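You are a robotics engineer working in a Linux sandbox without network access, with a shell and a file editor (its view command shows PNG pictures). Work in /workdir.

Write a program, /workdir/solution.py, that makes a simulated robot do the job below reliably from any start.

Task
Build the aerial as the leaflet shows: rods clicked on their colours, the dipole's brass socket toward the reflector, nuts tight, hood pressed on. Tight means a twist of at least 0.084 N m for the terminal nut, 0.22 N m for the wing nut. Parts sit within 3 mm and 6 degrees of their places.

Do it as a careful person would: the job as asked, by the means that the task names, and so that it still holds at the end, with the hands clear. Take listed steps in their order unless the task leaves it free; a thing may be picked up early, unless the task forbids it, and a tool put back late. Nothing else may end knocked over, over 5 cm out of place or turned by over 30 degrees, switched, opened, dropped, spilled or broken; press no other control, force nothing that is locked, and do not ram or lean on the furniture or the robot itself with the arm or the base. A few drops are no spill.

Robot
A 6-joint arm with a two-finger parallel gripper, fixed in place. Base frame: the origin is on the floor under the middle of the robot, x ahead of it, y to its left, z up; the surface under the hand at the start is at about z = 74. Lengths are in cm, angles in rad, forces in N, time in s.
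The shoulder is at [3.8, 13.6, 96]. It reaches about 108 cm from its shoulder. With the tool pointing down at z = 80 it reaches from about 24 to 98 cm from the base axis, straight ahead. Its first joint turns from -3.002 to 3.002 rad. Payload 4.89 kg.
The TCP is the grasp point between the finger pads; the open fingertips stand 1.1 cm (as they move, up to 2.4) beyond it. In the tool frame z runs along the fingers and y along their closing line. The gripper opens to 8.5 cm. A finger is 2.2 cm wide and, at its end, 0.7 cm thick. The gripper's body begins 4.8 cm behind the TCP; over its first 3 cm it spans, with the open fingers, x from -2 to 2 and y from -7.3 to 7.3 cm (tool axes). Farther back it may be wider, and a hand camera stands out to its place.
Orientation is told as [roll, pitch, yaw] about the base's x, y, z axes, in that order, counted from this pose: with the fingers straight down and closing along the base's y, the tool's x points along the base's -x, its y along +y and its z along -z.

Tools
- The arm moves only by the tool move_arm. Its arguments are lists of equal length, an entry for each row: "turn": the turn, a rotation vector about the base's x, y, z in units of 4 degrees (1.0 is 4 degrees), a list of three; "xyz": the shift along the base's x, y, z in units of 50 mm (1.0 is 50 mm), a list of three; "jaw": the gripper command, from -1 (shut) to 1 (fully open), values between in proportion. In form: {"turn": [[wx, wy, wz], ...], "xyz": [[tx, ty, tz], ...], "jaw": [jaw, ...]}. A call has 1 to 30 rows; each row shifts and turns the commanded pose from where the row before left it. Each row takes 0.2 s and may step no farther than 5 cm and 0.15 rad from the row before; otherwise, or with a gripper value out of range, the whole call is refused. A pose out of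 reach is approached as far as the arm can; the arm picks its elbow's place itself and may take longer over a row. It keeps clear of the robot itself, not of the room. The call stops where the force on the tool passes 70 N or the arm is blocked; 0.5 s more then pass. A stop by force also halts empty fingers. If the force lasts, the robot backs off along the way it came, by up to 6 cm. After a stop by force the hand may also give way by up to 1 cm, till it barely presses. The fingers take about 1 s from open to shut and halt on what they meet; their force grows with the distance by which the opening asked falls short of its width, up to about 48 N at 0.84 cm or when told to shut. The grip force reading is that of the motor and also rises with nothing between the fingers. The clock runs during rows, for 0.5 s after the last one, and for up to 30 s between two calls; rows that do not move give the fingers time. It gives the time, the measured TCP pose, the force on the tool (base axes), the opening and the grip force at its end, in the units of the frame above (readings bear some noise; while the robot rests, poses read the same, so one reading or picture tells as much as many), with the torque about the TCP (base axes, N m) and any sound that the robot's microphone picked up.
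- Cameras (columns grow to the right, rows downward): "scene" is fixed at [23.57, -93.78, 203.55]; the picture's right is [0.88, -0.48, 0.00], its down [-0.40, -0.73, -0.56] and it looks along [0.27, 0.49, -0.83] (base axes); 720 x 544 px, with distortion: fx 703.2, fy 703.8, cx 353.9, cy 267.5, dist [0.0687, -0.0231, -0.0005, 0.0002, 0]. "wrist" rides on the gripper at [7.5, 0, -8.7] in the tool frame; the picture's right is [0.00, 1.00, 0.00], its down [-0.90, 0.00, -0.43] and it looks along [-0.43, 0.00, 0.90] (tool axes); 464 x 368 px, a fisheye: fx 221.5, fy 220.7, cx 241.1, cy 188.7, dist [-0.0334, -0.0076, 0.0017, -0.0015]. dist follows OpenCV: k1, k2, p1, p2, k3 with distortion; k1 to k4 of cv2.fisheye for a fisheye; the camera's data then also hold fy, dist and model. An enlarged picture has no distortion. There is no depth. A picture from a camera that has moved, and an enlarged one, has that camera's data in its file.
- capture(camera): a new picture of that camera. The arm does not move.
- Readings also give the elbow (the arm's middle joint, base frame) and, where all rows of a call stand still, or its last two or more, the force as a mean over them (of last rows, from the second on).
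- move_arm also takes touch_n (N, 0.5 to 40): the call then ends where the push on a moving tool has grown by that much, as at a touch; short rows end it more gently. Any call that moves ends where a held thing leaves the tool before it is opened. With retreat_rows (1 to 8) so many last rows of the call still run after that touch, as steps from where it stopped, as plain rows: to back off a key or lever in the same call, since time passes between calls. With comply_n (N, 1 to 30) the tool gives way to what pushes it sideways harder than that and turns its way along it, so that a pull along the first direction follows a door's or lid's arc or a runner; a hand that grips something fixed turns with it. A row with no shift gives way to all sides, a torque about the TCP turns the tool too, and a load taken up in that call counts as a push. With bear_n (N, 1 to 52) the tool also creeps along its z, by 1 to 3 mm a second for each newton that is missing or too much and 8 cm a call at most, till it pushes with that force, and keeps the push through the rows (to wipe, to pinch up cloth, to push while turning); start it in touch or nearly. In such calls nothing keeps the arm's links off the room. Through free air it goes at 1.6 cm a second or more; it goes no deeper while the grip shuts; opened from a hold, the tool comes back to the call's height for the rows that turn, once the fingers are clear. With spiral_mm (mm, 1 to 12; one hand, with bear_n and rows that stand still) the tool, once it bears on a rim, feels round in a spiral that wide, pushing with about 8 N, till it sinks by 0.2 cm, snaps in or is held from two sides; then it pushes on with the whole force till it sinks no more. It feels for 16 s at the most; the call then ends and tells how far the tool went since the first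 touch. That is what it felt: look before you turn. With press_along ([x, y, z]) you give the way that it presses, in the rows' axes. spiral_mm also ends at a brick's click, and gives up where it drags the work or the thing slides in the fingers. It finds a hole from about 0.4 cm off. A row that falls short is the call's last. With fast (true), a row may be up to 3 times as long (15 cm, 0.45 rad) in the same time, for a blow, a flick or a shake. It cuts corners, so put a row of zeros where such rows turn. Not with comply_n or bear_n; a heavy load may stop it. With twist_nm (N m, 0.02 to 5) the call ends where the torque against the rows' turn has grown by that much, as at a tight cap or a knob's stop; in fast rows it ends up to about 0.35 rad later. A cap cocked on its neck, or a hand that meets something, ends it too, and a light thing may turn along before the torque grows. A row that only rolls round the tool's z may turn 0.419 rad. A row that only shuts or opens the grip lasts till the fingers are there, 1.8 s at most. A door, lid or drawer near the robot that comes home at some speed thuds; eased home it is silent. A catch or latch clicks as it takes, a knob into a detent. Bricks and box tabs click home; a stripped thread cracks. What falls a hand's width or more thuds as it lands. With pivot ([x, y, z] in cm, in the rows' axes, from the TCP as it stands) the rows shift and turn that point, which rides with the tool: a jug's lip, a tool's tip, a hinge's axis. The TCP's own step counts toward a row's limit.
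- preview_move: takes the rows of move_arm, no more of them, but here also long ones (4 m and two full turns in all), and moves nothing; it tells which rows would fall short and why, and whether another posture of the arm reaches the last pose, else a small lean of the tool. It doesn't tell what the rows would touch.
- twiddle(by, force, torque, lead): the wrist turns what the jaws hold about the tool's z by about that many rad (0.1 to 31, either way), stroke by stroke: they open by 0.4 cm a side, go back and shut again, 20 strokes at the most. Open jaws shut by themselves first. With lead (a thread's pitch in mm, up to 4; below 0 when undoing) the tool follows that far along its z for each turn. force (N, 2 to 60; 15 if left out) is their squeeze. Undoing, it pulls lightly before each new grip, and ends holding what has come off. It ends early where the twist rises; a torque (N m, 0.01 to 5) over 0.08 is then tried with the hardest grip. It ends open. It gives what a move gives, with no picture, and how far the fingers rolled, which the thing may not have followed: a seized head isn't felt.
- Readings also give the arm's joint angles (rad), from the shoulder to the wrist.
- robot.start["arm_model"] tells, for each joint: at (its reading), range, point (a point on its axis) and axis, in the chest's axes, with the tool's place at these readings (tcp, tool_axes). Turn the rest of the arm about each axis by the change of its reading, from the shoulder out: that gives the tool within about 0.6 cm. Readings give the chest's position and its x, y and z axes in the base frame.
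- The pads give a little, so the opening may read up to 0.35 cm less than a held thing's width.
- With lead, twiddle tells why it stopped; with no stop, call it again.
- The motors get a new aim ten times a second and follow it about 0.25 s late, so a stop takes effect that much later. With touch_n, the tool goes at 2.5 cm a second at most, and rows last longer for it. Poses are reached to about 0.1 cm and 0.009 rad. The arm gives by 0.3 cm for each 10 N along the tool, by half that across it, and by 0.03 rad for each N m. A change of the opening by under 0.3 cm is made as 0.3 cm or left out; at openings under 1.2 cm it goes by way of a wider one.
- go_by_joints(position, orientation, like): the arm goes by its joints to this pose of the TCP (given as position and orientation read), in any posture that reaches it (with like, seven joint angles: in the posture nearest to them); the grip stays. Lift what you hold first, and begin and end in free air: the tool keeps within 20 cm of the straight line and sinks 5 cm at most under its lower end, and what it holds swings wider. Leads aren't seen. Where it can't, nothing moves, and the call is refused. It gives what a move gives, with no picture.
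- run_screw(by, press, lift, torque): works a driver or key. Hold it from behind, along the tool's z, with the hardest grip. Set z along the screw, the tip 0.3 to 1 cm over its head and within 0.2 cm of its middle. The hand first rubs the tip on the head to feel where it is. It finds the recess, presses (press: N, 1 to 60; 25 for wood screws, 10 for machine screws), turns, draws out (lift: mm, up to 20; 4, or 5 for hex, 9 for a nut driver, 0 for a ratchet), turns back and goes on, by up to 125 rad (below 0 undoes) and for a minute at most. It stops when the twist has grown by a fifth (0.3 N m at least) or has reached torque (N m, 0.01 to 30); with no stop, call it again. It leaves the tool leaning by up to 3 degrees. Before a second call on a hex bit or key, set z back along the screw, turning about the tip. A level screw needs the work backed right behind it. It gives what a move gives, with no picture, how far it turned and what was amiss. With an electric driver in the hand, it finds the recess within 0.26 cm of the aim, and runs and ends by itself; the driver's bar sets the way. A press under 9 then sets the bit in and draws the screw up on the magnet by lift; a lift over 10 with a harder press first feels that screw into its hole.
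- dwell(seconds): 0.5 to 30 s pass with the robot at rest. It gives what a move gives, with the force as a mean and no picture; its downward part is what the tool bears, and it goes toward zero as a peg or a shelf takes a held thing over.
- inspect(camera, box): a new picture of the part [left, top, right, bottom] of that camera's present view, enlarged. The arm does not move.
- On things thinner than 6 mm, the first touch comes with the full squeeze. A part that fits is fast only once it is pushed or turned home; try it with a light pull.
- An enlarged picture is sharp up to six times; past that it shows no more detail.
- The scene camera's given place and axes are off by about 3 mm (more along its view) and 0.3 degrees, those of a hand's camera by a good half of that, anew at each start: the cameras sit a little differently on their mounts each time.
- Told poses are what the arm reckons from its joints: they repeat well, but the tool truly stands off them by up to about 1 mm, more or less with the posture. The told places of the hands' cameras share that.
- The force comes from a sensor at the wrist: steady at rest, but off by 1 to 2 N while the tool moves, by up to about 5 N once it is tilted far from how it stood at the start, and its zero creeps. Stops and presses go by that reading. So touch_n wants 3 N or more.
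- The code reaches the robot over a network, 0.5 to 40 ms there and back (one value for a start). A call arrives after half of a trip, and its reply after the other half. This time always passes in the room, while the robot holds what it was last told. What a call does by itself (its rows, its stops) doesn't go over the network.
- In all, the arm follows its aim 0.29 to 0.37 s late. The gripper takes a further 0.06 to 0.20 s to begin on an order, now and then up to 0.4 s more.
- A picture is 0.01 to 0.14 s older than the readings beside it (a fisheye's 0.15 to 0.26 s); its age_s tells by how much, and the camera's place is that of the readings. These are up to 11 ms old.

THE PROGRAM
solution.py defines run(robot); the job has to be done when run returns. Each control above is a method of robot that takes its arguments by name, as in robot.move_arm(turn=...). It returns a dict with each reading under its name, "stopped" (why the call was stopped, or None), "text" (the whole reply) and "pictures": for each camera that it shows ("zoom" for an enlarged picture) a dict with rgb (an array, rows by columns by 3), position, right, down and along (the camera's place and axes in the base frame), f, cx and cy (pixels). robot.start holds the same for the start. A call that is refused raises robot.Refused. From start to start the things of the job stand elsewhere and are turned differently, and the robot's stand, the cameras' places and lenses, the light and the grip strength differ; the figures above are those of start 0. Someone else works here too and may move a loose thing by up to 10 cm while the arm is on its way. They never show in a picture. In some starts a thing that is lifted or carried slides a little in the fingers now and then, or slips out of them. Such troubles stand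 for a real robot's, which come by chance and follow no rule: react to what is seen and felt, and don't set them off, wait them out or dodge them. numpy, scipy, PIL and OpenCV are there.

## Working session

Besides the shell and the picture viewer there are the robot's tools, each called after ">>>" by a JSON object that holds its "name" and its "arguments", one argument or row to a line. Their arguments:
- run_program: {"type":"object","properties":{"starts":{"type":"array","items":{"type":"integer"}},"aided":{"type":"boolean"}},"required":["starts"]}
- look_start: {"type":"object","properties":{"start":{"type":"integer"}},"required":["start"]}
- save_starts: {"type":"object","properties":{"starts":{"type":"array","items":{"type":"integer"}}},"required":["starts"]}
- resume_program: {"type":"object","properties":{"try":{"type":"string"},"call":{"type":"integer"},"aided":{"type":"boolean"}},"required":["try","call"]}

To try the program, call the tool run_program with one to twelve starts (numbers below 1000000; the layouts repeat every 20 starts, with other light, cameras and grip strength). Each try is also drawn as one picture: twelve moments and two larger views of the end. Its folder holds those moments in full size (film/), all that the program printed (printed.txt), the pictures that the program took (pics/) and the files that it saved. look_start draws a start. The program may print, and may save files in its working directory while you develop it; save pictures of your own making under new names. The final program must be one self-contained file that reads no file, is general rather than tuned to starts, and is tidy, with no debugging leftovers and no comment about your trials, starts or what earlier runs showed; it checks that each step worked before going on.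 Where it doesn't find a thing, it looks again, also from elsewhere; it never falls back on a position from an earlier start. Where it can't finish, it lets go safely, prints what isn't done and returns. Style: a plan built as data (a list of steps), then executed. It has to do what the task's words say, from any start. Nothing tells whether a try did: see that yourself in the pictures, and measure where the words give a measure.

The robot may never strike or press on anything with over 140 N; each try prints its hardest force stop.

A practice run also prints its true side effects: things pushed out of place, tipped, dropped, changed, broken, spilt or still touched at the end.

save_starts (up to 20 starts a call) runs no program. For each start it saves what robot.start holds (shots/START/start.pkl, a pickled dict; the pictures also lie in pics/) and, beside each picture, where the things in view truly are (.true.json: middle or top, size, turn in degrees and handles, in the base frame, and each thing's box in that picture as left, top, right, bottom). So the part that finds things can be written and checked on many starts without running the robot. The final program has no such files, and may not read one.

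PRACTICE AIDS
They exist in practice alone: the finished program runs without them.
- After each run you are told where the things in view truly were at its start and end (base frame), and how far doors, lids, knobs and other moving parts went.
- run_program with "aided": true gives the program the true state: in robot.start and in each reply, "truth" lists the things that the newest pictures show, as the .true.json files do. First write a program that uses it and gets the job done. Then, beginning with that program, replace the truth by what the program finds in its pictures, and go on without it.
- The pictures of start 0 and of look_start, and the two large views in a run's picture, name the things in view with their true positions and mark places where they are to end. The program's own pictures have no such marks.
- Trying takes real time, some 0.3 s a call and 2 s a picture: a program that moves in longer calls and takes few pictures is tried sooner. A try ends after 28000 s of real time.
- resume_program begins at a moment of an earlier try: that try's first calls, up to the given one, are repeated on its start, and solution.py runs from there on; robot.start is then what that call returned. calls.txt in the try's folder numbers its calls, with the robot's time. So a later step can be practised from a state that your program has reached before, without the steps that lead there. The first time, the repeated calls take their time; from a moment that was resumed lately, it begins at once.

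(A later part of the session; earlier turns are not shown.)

>>> {"name": "run_program", "arguments": {
  "starts": [204,205,206,207]
}}

```text
start 204: the program ran to its end; ended at 1654 s after 1081 calls; force stops 0; side effects: none; picture: runs/097_start204/film.png
truly, at the start (base frame, cm): reflector bar middle [39.8, -60.2, 75.0], turned 167.0 degrees; balun board middle [65.0, -30.9, 74.6], turned -80.0 degrees; wing nut middle [40.5, -24.6, 74.7], turned 86.0 degrees; folded dipole middle [56.1, -60.1, 76.1], turned 78.0 degrees; terminal nut middle [63.7, -14.6, 74.6], turned -151.0 degrees; terminal nut middle [73.4, -39.0, 74.6], turned 24.0 degrees; weather hood middle [63.0, -22.1, 75.8], turned 123.0 degrees; director rod middle [43.4, 18.4, 75.0], turned -138.0 degrees; director rod middle [53.9, 42.4, 75.0], turned 125.0 degrees; director rod middle [43.9, -13.7, 75.0], turned 175.0 degrees; director rod middle [65.7, 14.5, 75.0], turned 171.0 degrees; director rod middle [37.2, 2.9, 75.0], turned -33.0 degrees
truly, at the end (base frame, cm): reflector bar middle [56.3, 7.8, 79.8], turned -89.0 degrees; wing nut middle [56.3, 7.8, 81.7], turned 82.0 degrees; folded dipole middle [56.3, 0.5, 81.0], turned -91.0 degrees; weather hood middle [56.3, 0.0, 83.1], turned 89.0 degrees; director rod middle [56.3, -6.5, 80.3], turned 90.0 degrees; director rod middle [56.3, -12.0, 80.3], turned -90.0 degrees; director rod middle [56.3, -17.5, 80.3], turned -90.0 degrees; director rod middle [56.3, -23.0, 80.3], turned 91.0 degrees; director rod middle [56.3, -28.5, 80.3], turned 90.0 degrees; short batten middle [52.8, -40.0, 75.2], turned -90.0 degrees; narrow board middle [53.3, -51.8, 74.4], turned -90.0 degrees; leaflet middle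 [85.9, 2.2, 87.3], turned -83.0 degrees
 115 DROPPING green rod near [67 29 87] lean 48
 117 SETBACK the green rod slipped out of the fingers op [2.57, 2.57, 1.58, 1.58]
make_room, reflector: the green rod slipped out of the fingers
 134 DROPPING reflector near [59 -35 88] lean 0
 136 SETBACK the reflector slipped out of the fingers op [1.82, 1.82, 0.99, 0.99]
lay_on, reflector: the reflector slipped out of the fingers
 229 DROPPING wing nut near [52 -15 88] lean 0
 231 SETBACK the wing nut slipped out of the fingers op [3.7, 3.7, 2.84, 2.84]
screw_on, wing nut: the wing nut slipped out of the fingers
 364 DROPPING dipole near [60 -58 88] lean 0
 367 SETBACK the dipole slipped out of the fingers op [4.19, 3.33, 3.33, 3.33]
click_on, dipole: the dipole slipped out of the fingers
 576 DROPPING second nut near [69 -12 84] lean 0
 578 SETBACK the second nut slipped out of the fingers op [1.29, 1.29, 0.36, 0.36]
screw_on, second nut: the second nut slipped out of the fingers
 699 DROPPING hood near [63 -18 89] lean 3
 701 SETBACK the hood slipped out of the fingers op [4.19, 4.19, 3.83, 3.83]
click_on, hood: the hood slipped out of the fingers
 825 DROPPING orange rod near [51 41 82] lean 25
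 827 SETBACK the orange rod slipped out of the fingers op [2.57, 2.57, 1.58, 1.58]
click_on, orange rod: the orange rod slipped out of the fingers
1025 DROPPING blue rod near [44 25 88] lean 14
1027 SETBACK the blue rod slipped out of the fingers op [2.57, 2.57, 1.58, 1.58]
click_on, blue rod: the blue rod slipped out of the fingers
1081 BUILT

start 205: the program ran to its end; ended at 2124 s after 1384 calls; force stops 0; side effects: none; picture: runs/097_start205/film.png
truly, at the start (base frame, cm): reflector bar middle [69.0, 24.5, 75.6], turned -67.0 degrees; balun board middle [59.0, 6.6, 74.6], turned 42.0 degrees; wing nut middle [72.7, 0.1, 74.7], turned -92.0 degrees; folded dipole middle [81.5, -12.7, 76.3], turned 96.0 degrees; terminal nut middle [61.0, -9.5, 74.6], turned 165.0 degrees; terminal nut middle [55.6, -2.6, 74.6], turned -134.0 degrees; weather hood middle [77.2, -32.5, 75.4], turned 118.0 degrees; director rod middle [59.9, 35.7, 75.0], turned -113.0 degrees; director rod middle [53.3, 51.2, 75.0], turned -21.0 degrees; director rod middle [86.4, 19.8, 75.0], turned 173.0 degrees; director rod middle [78.8, 53.9, 75.0], turned -62.0 degrees; director rod middle [68.6, 67.8, 75.0], turned 88.0 degrees
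truly, at the end (base frame, cm): reflector bar middle [71.3, 37.8, 79.8], turned -90.0 degrees; balun board middle [71.4, 30.0, 82.7], turned 90.0 degrees; wing nut middle [71.3, 37.8, 81.7], turned 107.0 degrees; folded dipole middle [71.3, 30.5, 81.0], turned -90.0 degrees; terminal nut middle [61.1, -9.2, 74.6], turned 74.0 degrees; terminal nut middle [62.1, 40.4, 75.4], turned -2.0 degrees; weather hood middle [77.2, -32.5, 75.4], turned 118.0 degrees; director rod middle [52.9, 26.0, 75.5], turned 165.0 degrees; director rod middle [53.3, 51.2, 75.0], turned -21.0 degrees; director rod middle [86.4, 19.8, 75.0], turned 173.0 degrees; director rod middle [78.8, 53.9, 75.0], turned -62.0 degrees; director rod middle [68.6, 67.8, 75.0], turned 88.0 degrees; long batten middle [60.6, 49.2, 75.2], turned -89.0 degrees
le slipped out of the fingers
 473 DROPPING balun near [67 19 88] lean 0
 475 SETBACK the balun slipped out of the fingers op [1.8, 1.8, 0.97, 0.97]
lay_on, balun: the balun slipped out of the fingers
 533 DROPPING first nut near [54 -3 81] lean 41
 535 SETBACK the first nut slipped out of the fingers op [1.28, 1.28, 0.35, 0.35]
screw_on, first nut: the first nut slipped out of the fingers
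 601 SETBACK the first nut slipped out of the fingers op [1.21, 1.21, 0.33, 0.33]
screw_on, first nut: the first nut slipped out of the fingers
 682 SETBACK there is no way to grip the first nut op [None, 8.47, None, None]
screw_on, first nut: there is no way to grip the first nut
 736 SETBACK there is no way to grip the first nut op [None, 8.47, None, None]
screw_on, first nut: there is no way to grip the first nut
 790 SETBACK there is no way to grip the first nut op [None, 8.47, None, None]
screw_on, first nut: there is no way to grip the first nut
 844 SETBACK there is no way to grip the first nut op [None, 8.47, None, None]
screw_on, first nut: there is no way to grip the first nut
 898 SETBACK there is no way to grip the first nut op [None, 8.47, None, None]
screw_on, first nut: there is no way to grip the first nut
 952 SETBACK there is no way to grip the first nut op [None, 8.47, None, None]
screw_on, first nut: there is no way to grip the first nut
1006 SETBACK there is no way to grip the first nut op [None, 8.47, None, None]
screw_on, first nut: there is no way to grip the first nut
1060 SETBACK there is no way to grip the first nut op [None, 8.47, None, None]
screw_on, first nut: there is no way to grip the first nut
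1114 SETBACK there is no way to grip the first nut op [None, 8.47, None, None]
screw_on, first nut: there is no way to grip the first nut
1168 SETBACK there is no way to grip the first nut op [None, 8.47, None, None]
screw_on, first nut: there is no way to grip the first nut
1222 SETBACK there is no way to grip the first nut op [None, 8.47, None, None]
screw_on, first nut: there is no way to grip the first nut
1276 SETBACK there is no way to grip the first nut op [None, 8.47, None, None]
screw_on, first nut: there is no way to grip the first nut
1330 SETBACK there is no way to grip the first nut op [None, 8.47, None, None]
screw_on, first nut: there is no way to grip the first nut
1384 SETBACK there is no way to grip the first nut op [None, 8.47, None, None]
screw_on, first nut: there is no way to grip the first nut
1384 FAILED screw_on first nut

start 206: the program ran to its end; ended at 493 s after 336 calls; force stops 0; side effects: none; picture: runs/097_start206/film.png
truly, at the start (base frame, cm): reflector bar middle [59.6, -38.6, 75.9], turned 71.0 degrees; balun board middle [46.3, -60.9, 74.6], turned -74.0 degrees; wing nut middle [48.0, -47.3, 74.7], turned 178.0 degrees; folded dipole middle [45.7, -19.3, 76.1], turned 152.0 degrees; terminal nut middle [70.0, -55.1, 75.4], turned -37.0 degrees; terminal nut middle [39.8, -40.5, 74.6], turned 95.0 degrees; weather hood middle [72.4, -64.8, 75.4], turned 9.0 degrees; director rod middle [49.0, 2.6, 75.0], turned -53.0 degrees; director rod middle [48.8, 37.1, 75.0], turned 60.0 degrees; director rod middle [67.4, 12.5, 75.0], turned 124.0 degrees; director rod middle [72.3, 2.4, 75.0], turned 125.0 degrees; director rod middle [58.0, 28.1, 76.7], turned -85.0 degrees; long batten middle [58.4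, 23.6, 75.2], turned -85.0 degrees
truly, at the end (base frame, cm): reflector bar middle [59.6, -38.6, 75.9], turned 71.0 degrees; balun board middle [46.3, -60.9, 74.6], turned -74.0 degrees; wing nut middle [48.0, -47.3, 74.7], turned 178.0 degrees; folded dipole middle [45.7, -19.3, 76.1], turned 152.0 degrees; terminal nut middle [70.0, -55.1, 75.4], turned -37.0 degrees; terminal nut middle [39.8, -40.5, 74.6], turned 95.0 degrees; weather hood middle [72.4, -64.8, 75.4], turned 9.0 degrees; director rod middle [49.0, 2.6, 75.0], turned -53.0 degrees; director rod middle [48.8, 37.1, 75.0], turned 60.0 degrees; director rod middle [67.4, 12.5, 75.0], turned 124.0 degrees; director rod middle [72.3, 2.4, 75.0], turned 125.0 degrees; director rod middle [58.0, 28.1, 76.7], turned -85.0 degrees; narrow board middle [61.5, -52.8, 74.4], turned -90.0 degrees; short batten middle [62.1, -39.6, 75.2], turned -114.0 degrees
  21 SETBACK the jig or the leaflet is not to be seen op [8.53, None, 8.53, None]
find, jig: the jig or the leaflet is not to be seen
  42 SETBACK the jig or the leaflet is not to be seen op [8.53, None, 8.53, None]
find, jig: the jig or the leaflet is not to be seen
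  63 SETBACK the jig or the leaflet is not to be seen op [8.53, None, 8.53, None]
find, jig: the jig or the leaflet is not to be seen
  84 SETBACK the jig or the leaflet is not to be seen op [8.53, None, 8.53, None]
find, jig: the jig or the leaflet is not to be seen
 105 SETBACK the jig or the leaflet is not to be seen op [8.53, None, 8.53, None]
find, jig: the jig or the leaflet is not to be seen
 126 SETBACK the jig or the leaflet is not to be seen op [8.53, None, 8.53, None]
find, jig: the jig or the leaflet is not to be seen
 147 SETBACK the jig or the leaflet is not to be seen op [8.53, None, 8.53, None]
find, jig: the jig or the leaflet is not to be seen
 168 SETBACK the jig or the leaflet is not to be seen op [8.53, None, 8.53, None]
find, jig: the jig or the leaflet is not to be seen
 189 SETBACK the jig or the leaflet is not to be seen op [8.53, None, 8.53, None]
find, jig: the jig or the leaflet is not to be seen
 210 SETBACK the jig or the leaflet is not to be seen op [8.53, None, 8.53, None]
find, jig: the jig or the leaflet is not to be seen
 231 SETBACK the jig or the leaflet is not to be seen op [8.53, None, 8.53, None]
find, jig: the jig or the leaflet is not to be seen
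 252 SETBACK the jig or the leaflet is not to be seen op [8.53, None, 8.53, None]
find, jig: the jig or the leaflet is not to be seen
 273 SETBACK the jig or the leaflet is not to be seen op [8.53, None, 8.53, None]
find, jig: the jig or the leaflet is not to be seen
 294 SETBACK the jig or the leaflet is not to be seen op [8.53, None, 8.53, None]
find, jig: the jig or the leaflet is not to be seen
 315 SETBACK the jig or the leaflet is not to be seen op [8.53, None, 8.53, None]
find, jig: the jig or the leaflet is not to be seen
 336 SETBACK the jig or the leaflet is not to be seen op [8.53, None, 8.53, None]
find, jig: the jig or the leaflet is not to be seen
 336 FAILED find jig

start 207: the program ran to its end; ended at 1980 s after 1326 calls; force stops 0; side effects: none; picture: runs/097_start207/film.png
truly, at the start (base frame, cm): reflector bar middle [60.5, 21.7, 75.6], turned -172.0 degrees; balun board middle [77.8, -11.6, 75.2], turned -142.0 degrees; wing nut middle [94.1, -4.6, 74.7], turned -43.0 degrees; folded dipole middle [94.9, 14.7, 76.1], turned -173.0 degrees; terminal nut middle [92.1, -8.0, 74.6], turned -138.0 degrees; terminal nut middle [62.1, -3.4, 74.6], turned 158.0 degrees; weather hood middle [69.3, -7.0, 75.4], turned -102.0 degrees; director rod middle [46.1, 28.4, 75.0], turned -73.0 degrees; director rod middle [16.8, 62.6, 75.0], turned 161.0 degrees; director rod middle [54.9, 44.8, 75.0], turned -12.0 degrees; director rod middle [43.1, 61.9, 75.0], turned 126.0 degrees; director rod middle [37.3, 36.2, 75.0], turned -25.0 degrees; leaflet middle [77.0, 50.5, 87.3], turned -46.0 degrees
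truly, at the end (base frame, cm): reflector bar middle [44.9, 41.8, 79.8], turned -45.0 degrees; wing nut middle [44.9, 41.8, 81.7], turned -65.0 degrees; folded dipole middle [50.1, 36.6, 81.0], turned -45.0 degrees; weather hood middle [50.4, 36.3, 83.1], turned -45.0 degrees; director rod middle [55.0, 31.7, 80.3], turned 135.0 degrees; director rod middle [58.9, 27.8, 80.3], turned 135.0 degrees; director rod middle [62.8, 23.9, 80.3], turned -45.0 degrees; director rod middle [66.7, 20.0, 80.3], turned -45.0 degrees; director rod middle [70.6, 16.1, 80.3], turned 135.0 degrees; short batten middle [76.1, 5.4, 75.2], turned -47.0 degrees; narrow board middle [87.8, -1.6, 74.4], turned -44.0 degrees; leaflet middle [76.9, 50.6, 87.3], turned -46.0 degrees
 139 SETBACK the blue rod slipped out of the fingers op [2.56, 1.64, 1.64, 1.64]
make_room, reflector: the blue rod slipped out of the fingers
 156 DROPPING reflector near [53 37 89] lean 0
 158 SETBACK the reflector slipped out of the fingers op [1.81, 1.81, 1.01, 1.01]
lay_on, reflector: the reflector slipped out of the fingers
 260 DROPPING wing nut near [89 4 82] lean 24
 262 SETBACK the wing nut slipped out of the fingers op [3.72, 3.72, 2.75, 2.75]
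screw_on, wing nut: the wing nut slipped out of the fingers
 441 DROPPING dipole near [82 26 88] lean 0
 443 SETBACK the dipole slipped out of the fingers op [4.2, 4.2, 3.32, 3.32]
click_on, dipole: the dipole slipped out of the fingers
 512 DROPPING balun near [76 -0 88] lean 12
 514 SETBACK the balun slipped out of the fingers op [1.85, 1.85, 0.84, 0.84]
lay_on, balun: the balun slipped out of the fingers
 594 DROPPING first nut near [57 27 86] lean 0
 596 SETBACK the first nut slipped out of the fingers op [1.28, 1.28, 0.36, 0.36]
screw_on, first nut: the first nut slipped out of the fingers
 860 DROPPING hood near [66 12 89] lean 0
 862 SETBACK the hood slipped out of the fingers op [4.2, 4.2, 3.84, 3.84]
click_on, hood: the hood slipped out of the fingers
 960 DROPPING orange rod near [17 59 79] lean 0
 962 SETBACK the orange rod slipped out of the fingers op [2.56, 2.56, 1.6, 1.6]
click_on, orange rod: the orange rod slipped out of the fingers
1058 DROPPING yellow rod near [59 16 89] lean 0
1060 SETBACK the yellow rod slipped out of the fingers op [1.99, 1.99, 1.11, 1.11]
click_on, yellow rod: the yellow rod slipped out of the fingers
1248 DROPPING blue rod near [21 49 82] lean 22
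1250 SETBACK the blue rod slipped out of the fingers op [2.56, 2.56, 1.6, 1.6]
click_on, blue rod: the blue rod slipped out of the fingers
1326 BUILT
```

```bash
cd /workdir; head -30 runs/097_start206/log.txt | cut -c1-200; ls runs/097_start206/pics | head -30; sed -n 1,215p src/60_eyes.py
```

```text
  21 identify missing ['leaflet', 'first nut', 'second nut']
  21 SETBACK the jig or the leaflet is not to be seen op [8.53, None, 8.53, None]
  42 identify missing ['leaflet', 'second nut']
  42 SETBACK the jig or the leaflet is not to be seen op [8.53, None, 8.53, None]
  63 identify missing ['leaflet']
  63 SETBACK the jig or the leaflet is not to be seen op [8.53, None, 8.53, None]
  84 identify missing ['leaflet', 'hood']
  84 SETBACK the jig or the leaflet is not to be seen op [8.53, None, 8.53, None]
 105 identify missing ['leaflet', 'hood']
 105 SETBACK the jig or the leaflet is not to be seen op [8.53, None, 8.53, None]
 126 identify missing ['leaflet']
 126 SETBACK the jig or the leaflet is not to be seen op [8.53, None, 8.53, None]
 147 identify missing ['leaflet']
 147 SETBACK the jig or the leaflet is not to be seen op [8.53, None, 8.53, None]
 168 identify missing ['leaflet', 'hood']
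 168 SETBACK the jig or the leaflet is not to be seen op [8.53, None, 8.53, None]
 189 identify missing ['leaflet']
 189 SETBACK the jig or the leaflet is not to be seen op [8.53, None, 8.53, None]
 210 identify missing ['leaflet']
 210 SETBACK the jig or the leaflet is not to be seen op [8.53, None, 8.53, None]
 231 identify missing ['leaflet', 'first nut']
 231 SETBACK the jig or the leaflet is not to be seen op [8.53, None, 8.53, None]
 252 identify missing ['leaflet', 'hood', 'first nut']
 252 SETBACK the jig or the leaflet is not to be seen op [8.53, None, 8.53, None]
 273 identify missing ['leaflet', 'first nut']
 273 SETBACK the jig or the leaflet is not to be seen op [8.53, None, 8.53, None]
 294 identify missing ['leaflet']
 294 SETBACK the jig or the leaflet is not to be seen op [8.53, None, 8.53, None]
 315 identify missing ['leaflet']
 315 SETBACK the jig or the leaflet is not to be seen op [8.53, None, 8.53, None]
000_scene.json
000_scene.png
000_wrist.json
000_wrist.png
003_zoom.json
003_zoom.png
006_zoom.json
006_zoom.png
008_zoom.json
008_zoom.png
011_zoom.json
011_zoom.png
013_zoom.json
013_zoom.png
015_zoom.json
015_zoom.png
018_zoom.json
018_zoom.png
020_zoom.json
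020_zoom.png
022_zoom.json
022_zoom.png
025_zoom.json
025_zoom.png
029_zoom.json
029_zoom.png
031_zoom.json
031_zoom.png
034_zoom.json
034_zoom.png
# ---------------------------------------------------------------- looking

PLAN_AXIS = np.arange(-170.0, 171.0)
PLAN = np.stack([*np.meshgrid(PLAN_AXIS, PLAN_AXIS), np.full((len(PLAN_AXIS),) * 2, BENCH_Z)], -1)


def greenish(rgb):
    shades = np.log(rgb + 4.0)
    over_red, over_blue = shades[..., 1] - shades[..., 0], shades[..., 1] - shades[..., 2]
    return (over_red > 0.2) & (over_red < 0.75) & (over_blue > -0.03) & (over_red + 2 * over_blue > 0.38) & (rgb[..., 1] > 35)


def green_plan(picture):
    """A picture as a plan of the bench's level: 1 where it shows green, below 0 where it doesn't, 0 outside it."""
    local = carry(inv(camera_of(picture)), PLAN)
    angle = np.arctan2(np.linalg.norm(local[..., :2], axis=-1), local[..., 2])[..., None]
    off = angle if picture.get("model") == "fisheye" else np.tan(np.minimum(angle, 1.0))
    off = off * (1 + np.polyval([*picture.get("dist", (0, 0))[1::-1], 0], off ** 2))
    pixels = np.where(angle < 1.15, unit(local[..., :2]) * off * picture["f"] + [picture["cx"], picture["cy"]], -9)
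    green = greenish(cv2.GaussianBlur(picture["rgb"], (0, 0), 1.2)).astype(np.float32)
    return cv2.remap(1.4 * green - 0.4, pixels.astype(np.float32), None, cv2.INTER_LINEAR)


def bench_in(pictures):
    """The bench's pose, with y pointing away from the robot; None if too little of it shows."""
    plans = np.array([green_plan(picture) for picture in pictures])
    plan = np.where(plans.max(0) > 0, plans.max(0), plans.min(0))
    best, found = 0.35, None
    for axes in rot(np.radians(np.arange(-180.0, 0))[:, None] * Z):
        places = PLAN @ axes.T
        askew = cv2.remap(plan, (places[..., :2] - PLAN_AXIS[0]).astype(np.float32), None, cv2.INTER_LINEAR)
        cover = cv2.blur(askew, tuple(int(n) for n in 2 * BENCH_HALF), borderType=cv2.BORDER_CONSTANT)
        if cover.max() > best:
            best, found = cover.max(), pose(places.reshape(-1, 3)[cover.argmax()], axes)
    if found is not None and inv(found)[1, 3] > 0:
        found = found @ pose(axes=rot(np.pi * Z))
    return found


SIGHTS = unit([(-0.09, 0.45, 1), (-0.58, 0, 1), (-0.09, -0.45, 1)])
AHEAD = unit([(-0.14, 0, 1)])
SURVEY_FLOOR = 102.5

# For each view round the jig: the place on the boom that it looks at, and how far along the boom and aside the camera stands.
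SITE_VIEWS = [(-4, -18, 7), (-4, 0, 16), (1, 18, 7), (10, 0, 16), (25, 0, 16),
              (25, 0, -16), (10, 0, -16), (1, 18, -7), (-4, 0, -16), (-4, -18, -7)]

FOUND = 0.2
LEVEL = (0.5, 0.5, 0.005, 0.001, 0.001, 0.05)
FLUSH = (0.5, 0.5, 0.002, 0.001, 0.001, 0.1)
NUDGED = (0.1, 0.1, 0.005, 0.003, 0.003, 0.01)
PINCHED = (0.02, 0.05, 0.002, 0.0005, 0.002, 0.0005)
SIDEWAYS = (0.03, 0.3, 0.001, 0.0001, 0.0001, 0.0001)
SLID = (0.1, 0.05, 0.1, 0.0005, 0.05, 0.0005)
LOOSE = (0.3, 0.3, 0.3, 0.15, 0.15, 0.15)
LEADS = {"nut": knurl_lead, "hood": hollow_lead, "reflector": plain_lead, "dipole": stud_lead}


class Eyes:
    """Finds things with the wrist camera and keeps their poses in the room up to date."""

    def __init__(self, robot, arm, room):
        self.robot, self.arm, self.room = robot, arm, room
        self.lens = robot.start["pictures"]["wrist"]
        self.mount = inv(arm.tool) @ camera_of(self.lens)
        self.correction, self.gains = pose(), np.ones(3)
        self.dice = np.random.default_rng(1)

    def known(self, *skip):
        return [self.room.bench] + self.room.others(*skip)

    def view(self, target, radius):
        """An enlarged picture of what lies within a radius of the target."""
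        local = at(inv(self.arm.tool @ self.mount), target)
        angle = np.arctan2(np.hypot(*local[:2]), local[2])
        angle *= 1 + np.polyval([*self.lens["dist"][::-1], 0], angle ** 2)
        half = np.clip(self.lens["f"] * np.arctan(radius / np.linalg.norm(local)), 39, 130)
        middle = np.array([self.lens["cx"], self.lens["cy"]]) + self.lens["f"] * angle * unit(local[:2])
        middle = np.clip(middle, half, np.array(self.lens["rgb"].shape[1::-1]) - half)
        reply = self.robot.inspect(camera="wrist", box=np.r_[middle - half, middle + half].tolist())
        view = View(reply["pictures"]["zoom"], self.arm.tool, self.arm.opening)
        view.adjust(self.correction, self.gains)
        return view

    def stances(self, target, sights, yaws, tilts, distances, banks=(0,)):
        """Sets of tool poses, each set with one orientation, that have the target in these sights; and how awkward each is."""
        outward = target - self.room.linkage.base
        choices = itertools.product(yaws, np.radians(tilts), np.radians(banks), distances)
        yaw, tilt, bank, distance = np.array(list(choices)).T[..., None]
        azimuth = np.arctan2(outward[1], outward[0])
        axes = rot(azimuth * Z) @ rot(bank * X - tilt * Y) @ rot(yaw * Z) @ TOOL_DOWN
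        places = target - (distance[..., None] * sights + self.mount[:3, 3]) @ np.swapaxes(axes, 1, 2)
        costs = 0.1 * np.abs(yaw - yaws[0]) + 0.4 * np.abs(tilt) + 2 * np.abs(bank) + 0.6 * np.log(distance)
        return pose(places, axes[:, None]), costs[:, 0]

    def find_bench(self):
        """Finds the bench in the first pictures, or else with the hand raised and turned; returns the pictures."""
        pictures = list(self.robot.start["pictures"].values())
        for yaw in (0.8, -1.6, 0.8):
            self.room.bench.pose = bench_in(pictures)
            if self.room.bench.pose is not None:
                return pictures
            self.arm.move(pose((*self.arm.aim[:2, 3], 120), rot(yaw * Z) @ self.arm.aim[:3, :3]), rest=2)
            pictures += [self.robot.capture(camera=name)["pictures"][name] for name in ("scene", "wrist")]
        raise Setback("the bench is not to be seen")

    def look(self, target, radius, tools, costs, floor):
        """A list with the view from the cheapest tool pose that has room and keeps the hand above a floor; empty if none does."""
        balls = hand_balls(FULL_OPENING)
        high = (carry(tools, balls[:, :3])[..., 2] - balls[:, 3]).min(-1) > floor
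        costs = np.where(high & (self.room.gap(tools, FULL_OPENING) > 2.5), costs, np.inf)
        if not np.isfinite(costs.min()):
            return []
        self.arm.travel(tools[costs.argmin()])
        return [self.view(target, radius)]

    def overview(self, yaw):
        """Views of the whole bench, taken from above everything on it."""
        targets = [(x, -18, 0) for x in np.linspace(-50, 50, 5)] + [(x, 14, 0) for x in np.linspace(50, -50, 5)]
        targets, views = carry(self.room.bench.pose, targets), []
        first = np.linalg.norm(targets - self.arm.aim[:3, 3], axis=1).argmin()
        self.arm.spread()
        self.arm.travel(self.room.raised(self.arm.aim, SURVEY_FLOOR - BENCH_Z, FULL_OPENING, None))
        for target in np.roll(targets, -first, 0):
            tools, costs = self.stances(target, AHEAD, [yaw, 0.0], range(-20, 50, 10), (42, 48, 56))
            views += self.look(target, 26, tools[:, 0], costs, SURVEY_FLOOR)
        return views

    def site_views(self):
        """Close views of the jig from all round, which show what lies on it or under the aerial."""
        views = []
        self.arm.spread()
        for x, along, aside in SITE_VIEWS:
            target, eye = carry(self.room.things["jig"].pose, [(x, 0, 2), (x + along, aside, 28)])
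            yaws, banks = np.radians([0, 60, -60, 120, -120]), (0, 20, -20, 35, -35)
            tools, costs = self.stances(target, AHEAD, yaws, range(-30, 50, 10), (31,), banks)
            costs += np.linalg.norm(at(tools[:, 0], self.mount[:3, 3]) - eye, axis=1) / 3
            views += self.look(target, 9, tools[:, 0], costs, BENCH_Z + 15)
        return views

    def begin(self):
        """Finds the bench, the light and the things; returns the views that show them."""
        pictures = self.find_bench()
        views = self.overview(0.0)
        refined = bench_in(pictures + [view.picture for view in views])
        self.room.bench.pose = self.room.bench.pose if refined is None else refined
        pixels = np.concatenate([view.small[self.room.inland(view.floor()) > 2] for view in views])
        self.gains = BENCH_GREEN / np.median(pixels[greenish(pixels)], 0)
        self.correct(self.correction, views)
        self.identify(views)
        return views

    def survey(self, of_site):
        """Looks over the aerial's site, or over the whole bench with the camera turned another way."""
        self.identify(self.site_views() if of_site else self.overview(self.dice.uniform(-1.2, 1.2)))

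    def search(self, thing, views):
        return Search(thing, views, self.known(thing), self.dice)

    def gone(self, thing, views):
        quality, seen = self.search(thing, views).quality(thing.pose)
        return seen > 0.6 and quality < (0.45 if thing.kind in WOODEN else 0)

    def identify(self, views):
        """Seeks each thing that has no pose yet or is no longer where it was; doubtful finds get a second search."""
        loose = [t for t in self.room.things.values() if not t.built]
        for thing in [t for t in loose if t.pose is not None and self.gone(t, views)]:
            thing.pose = None
        sought = [t for t in loose if t.pose is None]
        for _ in range(2):
            doubtful = []
            for thing in sought:
                search = self.search(thing, views)
                guesses, thing.pose = thing.guesses(), None
                T = search.run(lambda places: self.room.may_hold(thing, places) & thing.possible(places), guesses)
                quality, seen = (0, 0) if T is None else search.quality(T)
                if quality > FOUND and seen > 0.4:
                    thing.pose = self.aligned(thing, T, views)
                doubtful += [thing] * int(quality < 0.5)
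            sought = doubtful
        for thing in [t for t in sought if t.pose is None]:
            thing.missed.clear()

    def aligned(self, thing, T, views):
        """Draws the pose of a flat thing onto its edges. The leaflet's print misleads, so it is tried from several places."""
        if thing.kind == "leaflet":
            fits = [fit_edges(thing.shape, T @ pose(step * Y), views, self.known(thing), LEVEL, 1.5) for step in np.arange(-4.5, 2, 1.5)]
            T = max(fits, key=lambda fit: fit[1])[0]
        return fit_edges(thing.shape, T, views, self.known(thing), LEVEL, 0.8)[0] if thing.kind in FLAT else T

    @staticmethod
    def off_centre(view):
        """How far to the side of the tool's axis a view shows the middle between the fingers."""
        pads = view.tool @ pose([(0, y, fingertip(view.opening)) for y in both(view.opening / 2 + 0.36)])
        fits = [fit_edges(SHAPES["pad"], T, [view], [], SIDEWAYS, 0.25, view.tool[:3, :3])[0] for T in pads]
        return np.mean((inv(view.tool) @ fits)[:, 1, 3])

    def correct(self, correction, views):
        self.correction = correction
        for view in views:
            view.adjust(correction, self.gains)

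    def calibrate(self, earlier):
        """Sees the jig and the fingers from several sides, which tells how the camera sits; then corrects the poses."""
        jig, views, fingers = self.room.things["jig"], [], []
        for yaw, x in ((-1.6, 14.0), (0.0, 2.0), (1.6, 8.0)):
            target = at(jig.pose, (x, 0, BOOM_TOP))
            tools, costs = self.stances(target, SIGHTS, [yaw, 0.7 * yaw, 0.4 * yaw], (0, 15, 30), (19, 24))
            costs[self.room.gap(tools, FULL_OPENING).min(-1) < 2.5] = np.inf
            for tool in tools[costs.argmin()] if np.isfinite(costs.min()) else []:
                self.arm.travel(tool)
                views += [self.view(target, 10), self.view(target, 5)]
            fingers.append(self.view(at(self.arm.tool, fingertip(FULL_OPENING) * Z), FULL_OPENING / 2 + 1.5))
        self.correct(fit_mount(jig, views, self.known(jig), self.gains), fingers)
        aside = np.clip(np.median([self.off_centre(view) for view in fingers]), -0.15, 0.15)
```

View /workdir/runs/097_start206/film.png

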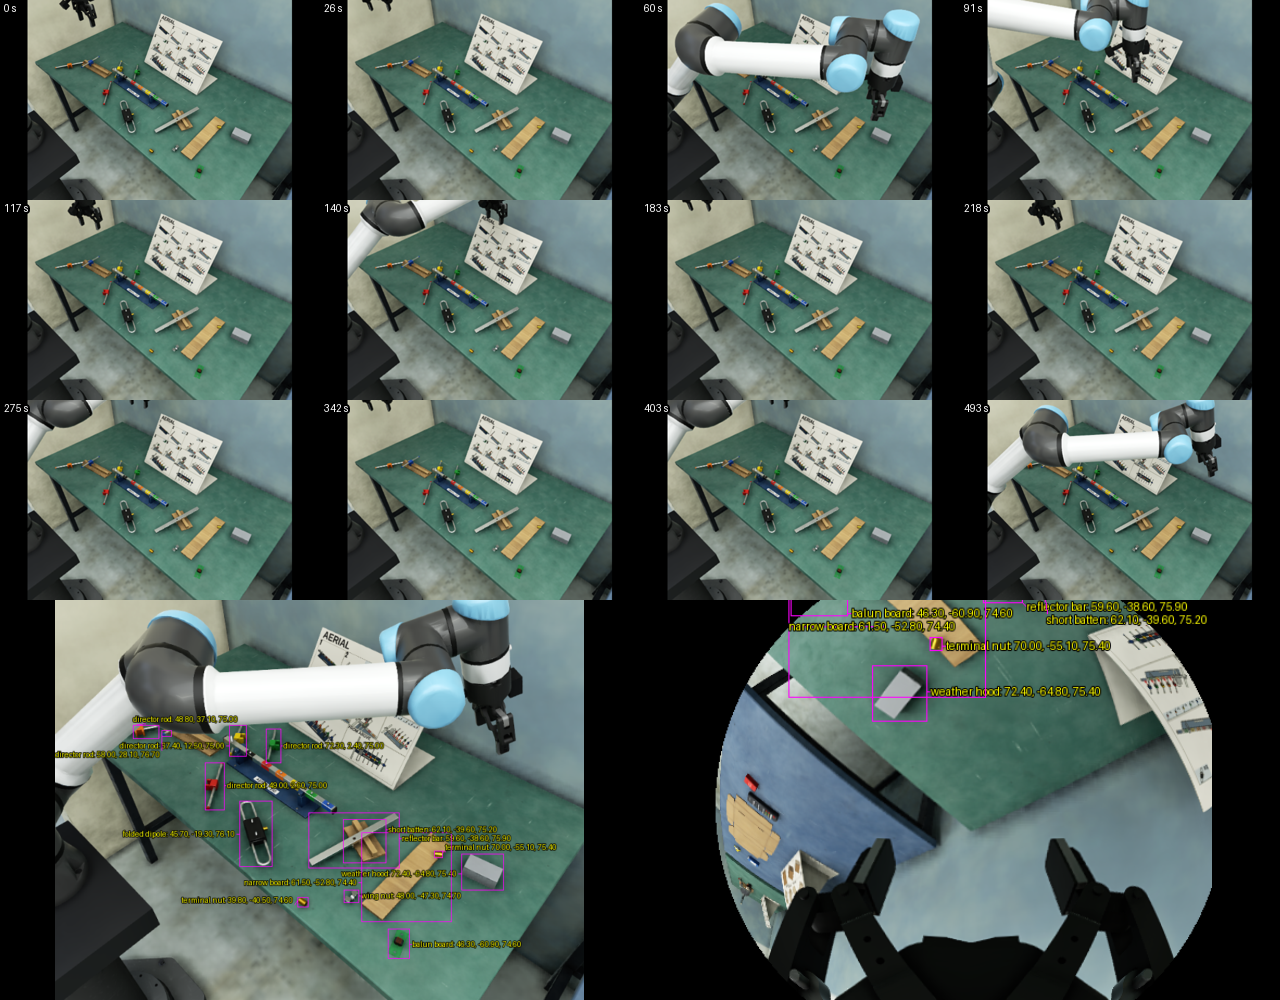

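```bash
cd /workdir && cat dev/lib.py | head -70; cat src/50_pictures.py | sed -n 1,175p
```

```text
import os; os.environ["OMP_NUM_THREADS"]=os.environ["OPENBLAS_NUM_THREADS"]="1"
import glob,pickle,json,time,sys,os
sys.path.insert(0,'/workdir/dev')
exec(''.join(open(f).read()+'\n\n' for f in sorted(glob.glob('/workdir/src/*.py'))))
from mont import mont
import meas
def loadset(run):
    d=pickle.load(open(run+'/meta.pkl','rb')); F=sorted(glob.glob(run+'/pics/*zoom.png'),key=lambda f:int(os.path.basename(f).split('_')[0]))
    d['views']=[View(meas.load(f),m['tool'],m['opening']) for f,m in zip(F,d['meta'])]
    for v,m in zip(d['views'],d['meta']): v.tag=m['tag']
    px=np.concatenate([v.small.reshape(-1,3)[::7] for v in d['views'] if v.tag=='survey' or v.tag[0]=='wide']).astype(float)
    L=np.log(px+4); a=L[:,1]-L[:,0]; b=L[:,1]-L[:,2]; m=(a>.22)&(b>-.02)&(a+2*b>.4)&(a<.7)
    d['gains']=BENCH_GREEN/np.median(px[m],0)
    for v in d['views']: v.adjust(pose(),d['gains'])
    return d
def draw(v,things,scale=1,known=()):
    im=cv2.resize(v.rgb[...,::-1].copy(),None,fx=scale,fy=scale,interpolation=cv2.INTER_CUBIC)
    im=(255*(im/255.)**.75).astype(np.uint8)
    for t in things:
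        if t.pose is None: continue
        dep=v.expect([k for k in list(things)+list(known) if k is not t and k.pose is not None])[0].ravel()
        P,n,w=contour(t.shape,t.pose,v,dep)
        for p,ww in zip(v.project(P)[0],w): cv2.circle(im,tuple(int(x) for x in (p+.5)*scale-.5+.5),1 if scale>1 else 0,(255,0,255) if ww>.3 else (255,255,0),-1)
    return im
NAMES={'reflector bar':'reflector','balun board':'balun','wing nut':'wing nut','folded dipole':'dipole','terminal nut':'nut','weather hood':'hood','narrow board':'board','short batten':'short batten','long batten':'long batten','leaflet':'leaflet'}
def kind_of(t):
    if t['name']=='director rod': return {round(l,1):c+' rod' for c,l in ROD_LENGTHS.items()}[t['size'][1]]
    return NAMES.get(t['name'])
def tilt_of(T): return np.degrees(np.arccos(np.clip(T[2,2],-1,1)))
ORDER=['jig','leaflet','board','long batten','short batten','dipole']+[c+' rod' for c in ROD_LENGTHS]+['reflector','hood','balun','nut','nut','wing nut']
def surveyed(run,quiet=True):
    d=loadset(run); V=[v for v in d['views'] if v.tag=='survey']; n=int(run.split('start')[1])%20
    B=Thing('bench'); B.pose=bench_in([pickle.load(open(f'/workdir/shots/{n}/start.pkl','rb'))['pictures']['scene']]+[v.picture for v in V])
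    dice=np.random.default_rng(0); known=[B]
    allowed=lambda P:(BENCH_HALF-np.abs(carry(inv(B.pose),P)[...,:2])).min(-1)>0
    for k in ORDER:
        t0=time.time(); th=Thing(k); S=Search(th,V,known,dice); T=S.run(allowed)
        if T is None: print(k,'none'); continue
        th.pose=T; q=S.quality(T); known.append(th)
        tr=sorted([t for t in d['truth'] if kind_of(t)==k],key=lambda t:np.linalg.norm(t['centre']-th.middle())); th.truth=tr[0] if tr else None
        bad=tr and (np.linalg.norm(th.middle()-tr[0]['centre'])>.7+(k=='leaflet') or abs(tilt_of(T)-tr[0]['tilt'])>15)
        if bad or not quiet: print('%-13s q %.2f seen %.1f tilt %3.0f lift %.1f t %.1f'%(k,*q,tilt_of(T),lowest(th.shape,T),time.time()-t0),(th.middle()-tr[0]['centre']).round(1) if tr else th.middle().round(1),tr[0]['tilt'] if tr else '')
    d['known']=known; return d
def fitted(run):
    d=loadset(run); f=pickle.load(open(run+'/fit.pkl','rb')); d['known']=[]; d['C']=f['C']
    for k,T,tr in f['known']:
        th=Thing(k); th.pose=T; th.truth=tr; d['known'].append(th)
    for v in d['views']: v.adjust(f['C'],d['gains'])
    return d
def asmeas(v): return dict(position=v.eye,right=v.camera[:3,0],down=v.camera[:3,1],along=v.camera[:3,2],f=v.f,cx=v.centre[0],cy=v.centre[1],bgr=v.rgb[...,::-1].copy())
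def closeups(d,name,which='tight',k=0):
    i=[i for i,t in enumerate(d['parts']) if kind_of(t)==name][k]
    return [v for v in d['views'] if v.tag==(which,i)],d['parts'][i]
def load2(run):
    d=pickle.load(open(run+'/meta2.pkl','rb')); F=sorted(glob.glob(run+'/pics/*zoom.png'),key=lambda f:int(os.path.basename(f).split('_')[0]))
    d['views']=[View(meas.load(f),m['tool'],m['opening']) for f,m in zip(F,d['meta'])]
    for v,m in zip(d['views'],d['meta']): v.tag=m['tag']; v.adjust(d['C'],d['gains'])
    d['B']=Thing('bench'); d['B'].pose=d['bench']; d['things']={}
    for n,T in d['poses'].items():
        th=Thing(n,'nut' if n.startswith('nut') else n); th.pose=T; d['things'][n]=th
    return d
def truth_of(d,th,T=None):
    T=th.pose if T is None else T
    tr=[t for t in d['truth'] if kind_of(t)==th.kind]
    if not tr or T is None: return None
    return min(tr,key=lambda t:np.linalg.norm(t['centre']-at(T,th.shape.middle)))
def offline_eyes(d):
    room=Room(None,{n:Thing(n,'nut' if n.startswith('nut') else n) for n in d['poses']}); room.bench.pose=d['bench']
    E=Eyes.__new__(Eyes); E.room=room; E.dice=np.random.default_rng(1); E.gains=d['gains']; E.correction=d['C']; return E
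def offline_room(run):
# ---------------------------------------------------------------- pictures

# Each material: how much its colour scatters, then its colours from deep shade to full light.
PALETTE = {
    "bench": (0.1, (18, 34, 27), (40, 67, 57), (54, 87, 75), (69, 104, 91), (108, 146, 130)),
    "red": (0.3, (20, 3, 2), (58, 7, 6), (140, 29, 23), (163, 42, 38), (183, 80, 75)),
    "orange": (0.35, (31, 9, 2), (73, 30, 5), (164, 84, 22), (191, 99, 33), (198, 125, 67)),
    "yellow": (0.4, (26, 20, 1), (70, 60, 3), (160, 146, 16), (190, 173, 34), (203, 189, 80)),
    "green": (0.25, (2, 15, 3), (6, 48, 11), (25, 103, 37), (44, 126, 56), (76, 148, 85)),
    "blue": (0.28, (1, 3, 10), (4, 16, 46), (23, 58, 124), (40, 77, 150), (72, 104, 166)),
    "navy": (0.16, (2, 6, 12), (9, 20, 33), (23, 41, 61), (36, 56, 81), (56, 75, 98)),
    "black": (0.1, (2, 3, 3), (5, 7, 6), (16, 18, 18), (44, 48, 46), (105, 113, 107)),
    "brass": (0.42, (9, 8, 0), (31, 32, 3), (95, 71, 7), (200, 173, 47), (255, 225, 69)),
    "wood": (0.16, (26, 21, 9), (69, 56, 31), (125, 105, 66), (155, 133, 87), (190, 160, 107)),
    "grey": (0.16, (17, 23, 21), (35, 42, 40), (101, 110, 109), (132, 141, 140), (178, 186, 184)),
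    "metal": (0.26, (15, 24, 23), (60, 73, 71), (122, 134, 129), (214, 225, 218), (238, 251, 246)),
    "paper": (0.16, (16, 25, 28), (66, 70, 62), (146, 155, 141), (175, 181, 164), (203, 208, 192)),
    "circuit": (0.22, (6, 29, 12), (18, 68, 34), (30, 92, 49), (52, 114, 70), (67, 135, 86)),
    "core": (0.5, (2, 3, 1), (6, 7, 4), (42, 22, 15), (123, 63, 32), (195, 113, 58)),
}
MATERIALS = list(PALETTE)
VIVID = ["brass", "circuit", *ROD_LENGTHS]  # these can be told from the floor and the walls, too
SHADE_RANKS = (0.0, 0.12, 0.5, 0.88, 1.0)
BENCH_GREEN = np.array([55, 88, 76])
LEVELS = 56


def colour_bins(rgb):
    """The cell of each colour in a cube that is finer toward black."""
    cells = np.minimum(np.sqrt(np.maximum(rgb, 0) / 290) * LEVELS, LEVELS - 1).astype(np.int32)
    return (cells[..., 0] * LEVELS + cells[..., 1]) * LEVELS + cells[..., 2]


def colour_density(scatter, *shades, n=100000):
    """How likely a material is to show each cell of the colour cube."""
    dice = np.random.default_rng(0)
    light = dice.random(n)
    roots = np.array([np.interp(light, SHADE_RANKS, channel) for channel in np.sqrt(shades).T]).T
    blur = scatter * np.exp(0.4 * dice.normal(size=(n, 1))) * (dice.normal(size=(n, 3)) + 1.5 * dice.normal(size=(n, 1)))
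    counts = np.bincount(colour_bins(np.maximum(roots + blur, 0) ** 2), minlength=LEVELS ** 3)
    return gaussian_filter(counts.reshape((LEVELS,) * 3) / n, 0.5).ravel()


@functools.cache
def densities():
    return np.array([colour_density(*PALETTE[name]) for name in MATERIALS], np.float32)


@functools.cache
def stray_density():
    """How likely a colour is for something that has not been accounted for."""
    return 0.25 * densities().mean(0) + 0.05 / LEVELS ** 3


@functools.cache
def hand_shape(opening):
    """The part of the hand that the wrist camera sees, in the tool's frame."""
    tip, y = fingertip(opening), opening / 2
    spans = [(1.2, y - 0.06, y + 0.85, tip - 3.9, tip + 0.1), (0.9, y + 0.6, y + 1.45, tip - 3.9, tip - 0.5),
             (1.6, y - 0.2, y + 3.3, tip - 6, tip - 3.7), (2.1, 0, 7.5, -10, -4.0)]
    return Shape([box("black", both(x), (s * y0, s * y1), (z0, z1)) for x, y0, y1, z0, z1 in spans for s in both(1)], spacing=9)


def camera_of(picture):
    return pose(picture["position"], np.c_[picture["right"], picture["down"], picture["along"]])


class View:
    """An enlarged picture of the wrist camera. Colours are weighed at half its size, edges are sought in full."""

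    def __init__(self, picture, tool, opening):
        self.picture, self.tool, self.opening = picture, tool, opening
        self.rgb, self.f, self.centre = picture["rgb"], picture["f"], np.array([picture["cx"], picture["cy"]])
        self.told = inv(tool) @ camera_of(picture)
        self.small = cv2.resize(self.rgb, None, fx=0.5, fy=0.5, interpolation=cv2.INTER_AREA)
        self.adjust(pose(), np.ones(3))

    def adjust(self, correction, gains):
        """Applies the correction of the camera's mount and the white balance."""
        self.camera = self.tool @ correction @ self.told
        glare = self.small.min(-1, keepdims=True) > 230
        self.eye, self.bins = self.camera[:3, 3], colour_bins(np.where(glare, PALETTE["metal"][-1], self.small * gains))
        self.smooth = cv2.GaussianBlur(np.sqrt(self.rgb * gains / 255 + 0.02).astype(np.float32), (0, 0), 0.9)
        self.layers = {}

    def project(self, points):
        """Pixels and depths of points."""
        local = carry(inv(self.camera), points)
        return local[..., :2] / np.maximum(local[..., 2:], 1.0) * self.f + self.centre, local[..., 2]

    def cells(self, pixels):
        """Flat places of pixels in the half-size picture, and whether they are in it."""
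        rows, columns = self.bins.shape
        u, v = np.floor((pixels[..., 0] + 0.5) / 2).astype(int), np.floor((pixels[..., 1] + 0.5) / 2).astype(int)
        inside = (u >= 0) & (u < columns) & (v >= 0) & (v < rows)
        return np.where(inside, v * columns + u, 0), inside

    def grid(self):
        v, u = 2.0 * np.indices(self.bins.shape) + 0.5
        return np.stack([(u - self.centre[0]) / self.f, (v - self.centre[1]) / self.f, np.ones_like(u)], -1)

    def floor(self, height=0.0):
        """Where each half-size pixel meets a level at this height above the bench."""
        rays = self.grid @ self.camera[:3, :3].T
        return self.eye + rays * (BENCH_Z + height - self.eye[2]) / np.minimum(rays[..., 2:], -0.05)

    def layer(self, shape, T):
        """Windows of the half-size picture with the depth at which each solid of a shape is seen, and its material."""
        key = id(shape), T.tobytes()
        if key not in self.layers:
            local, windows = inv(T) @ self.camera, []
            for i, corners in enumerate(shape.corners):
                pixels, depth = self.project(carry(T, corners))
                low, high = np.clip([pixels.min(0) / 2, pixels.max(0) / 2 + 2], 0, self.bins.shape[::-1]).astype(int)
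                if (high > low).all() and depth.max() > 1:
                    window = np.s_[low[1]:high[1], low[0]:high[0]]
                    rays = self.grid[window]
                    enter, leave = shape.spans(local[:3, 3], rays.reshape(-1, 3) @ local[:3, :3].T, slice(i, i + 1))
                    seen = np.where((leave > enter) & (enter > 0), enter, np.inf).reshape(rays.shape[:2])
                    windows.append((window, seen, MATERIALS.index(shape.solids[i].colour)))
            self.layers[key] = windows
        return self.layers[key]

    def expect(self, things):
        """Depth and material that the hand and the known things lead one to expect at each half-size pixel."""
        depth, material = np.full(self.bins.shape, np.inf, np.float32), np.zeros(self.bins.shape, int)
        for shape, T in [(hand_shape(round(self.opening, 1)), self.tool)] + [(t.shape, t.pose) for t in things]:
            for window, seen, index in self.layer(shape, T):
                material[window][seen < depth[window]] = index
                depth[window] = np.minimum(depth[window], seen)
        return depth, material


class Evidence:
    """How much each pixel of a view speaks for each material of a shape (-1 to 1), given the known things."""

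    def __init__(self, view, shape, known):
        self.view, self.shape = view, shape
        depth, material = view.expect(known)
        self.depth = cv2.erode(depth, np.ones((3, 3))).ravel()
        kernel = np.ones((5, 5))
        near = [cv2.erode(material.astype(np.uint8), kernel), cv2.dilate(material.astype(np.uint8), kernel), material]
        expected = np.max([densities()[m, view.bins] for m in near], 0) + stray_density()[view.bins]
        self.colours = sorted({s.colour for s in shape.solids}, key=[s.colour for s in shape.solids].index)
        likely = np.array([densities()[MATERIALS.index(c), view.bins] for c in self.colours])
        telling = np.isfinite(depth) | np.isin(self.colours, VIVID)[:, None, None]
        self.maps = ((likely - expected) / (likely + expected) * telling).reshape(len(self.colours), -1)
        self.colour_of = np.array([self.colours.index(s.colour) for s in shape.solids])[shape.skin_solid]
        self.shiny = np.array([s.colour == "metal" for s in shape.solids])[shape.skin_solid]

    def weigh(self, poses, some=slice(None)):
        """For each pose, the area that speaks for it less that against it, and the whole area seen."""
        shape, view = self.shape, self.view
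        result = np.zeros((2, len(poses)))
        pixels, depth = view.project(at(poses, shape.middle))
        reach = 1.4 * shape.radius * view.f / np.maximum(depth, 1)[:, None]
        near = ((pixels > -reach) & (pixels < len(view.rgb) + reach)).all(-1)
        if near.any():
            poses = poses[near]
            areas = shape.shown[:, some][np.argmax((at(inv(poses), view.eye) - shape.middle) @ DIRECTIONS.T, -1)]
            local = carry((inv(view.camera) @ poses).astype(np.float32), shape.skin[some, :3].astype(np.float32))
            cells, inside = view.cells(local[..., :2] / np.maximum(local[..., 2:], 1) * view.f + view.centre.astype(np.float32))
            areas = areas * (inside & (local[..., 2] < self.depth[cells] + 0.3))
            if self.shiny.any():
                upward = poses[:, 2, :3] @ shape.skin[some, 3:6].T
                areas = areas * np.where(self.shiny[some], np.clip(2.5 * upward - 0.2, 0, 1), 1)
            result[:, near] = (areas * self.maps[self.colour_of[some], cells]).sum(-1), areas.sum(-1)
        return result

    def spots(self):
        """Rows of the camera's place, a place on the bench that shows the main material, and the area that it stands for."""
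        strong = cv2.blur(self.maps[0].reshape(self.view.bins.shape), (3, 3)) > 0.3
        places, eye = self.view.floor(1.5)[strong], self.view.eye
        return np.c_[eye + 0 * places, places, np.square(places - eye).sum(-1) * (2 / self.view.f) ** 2]
```

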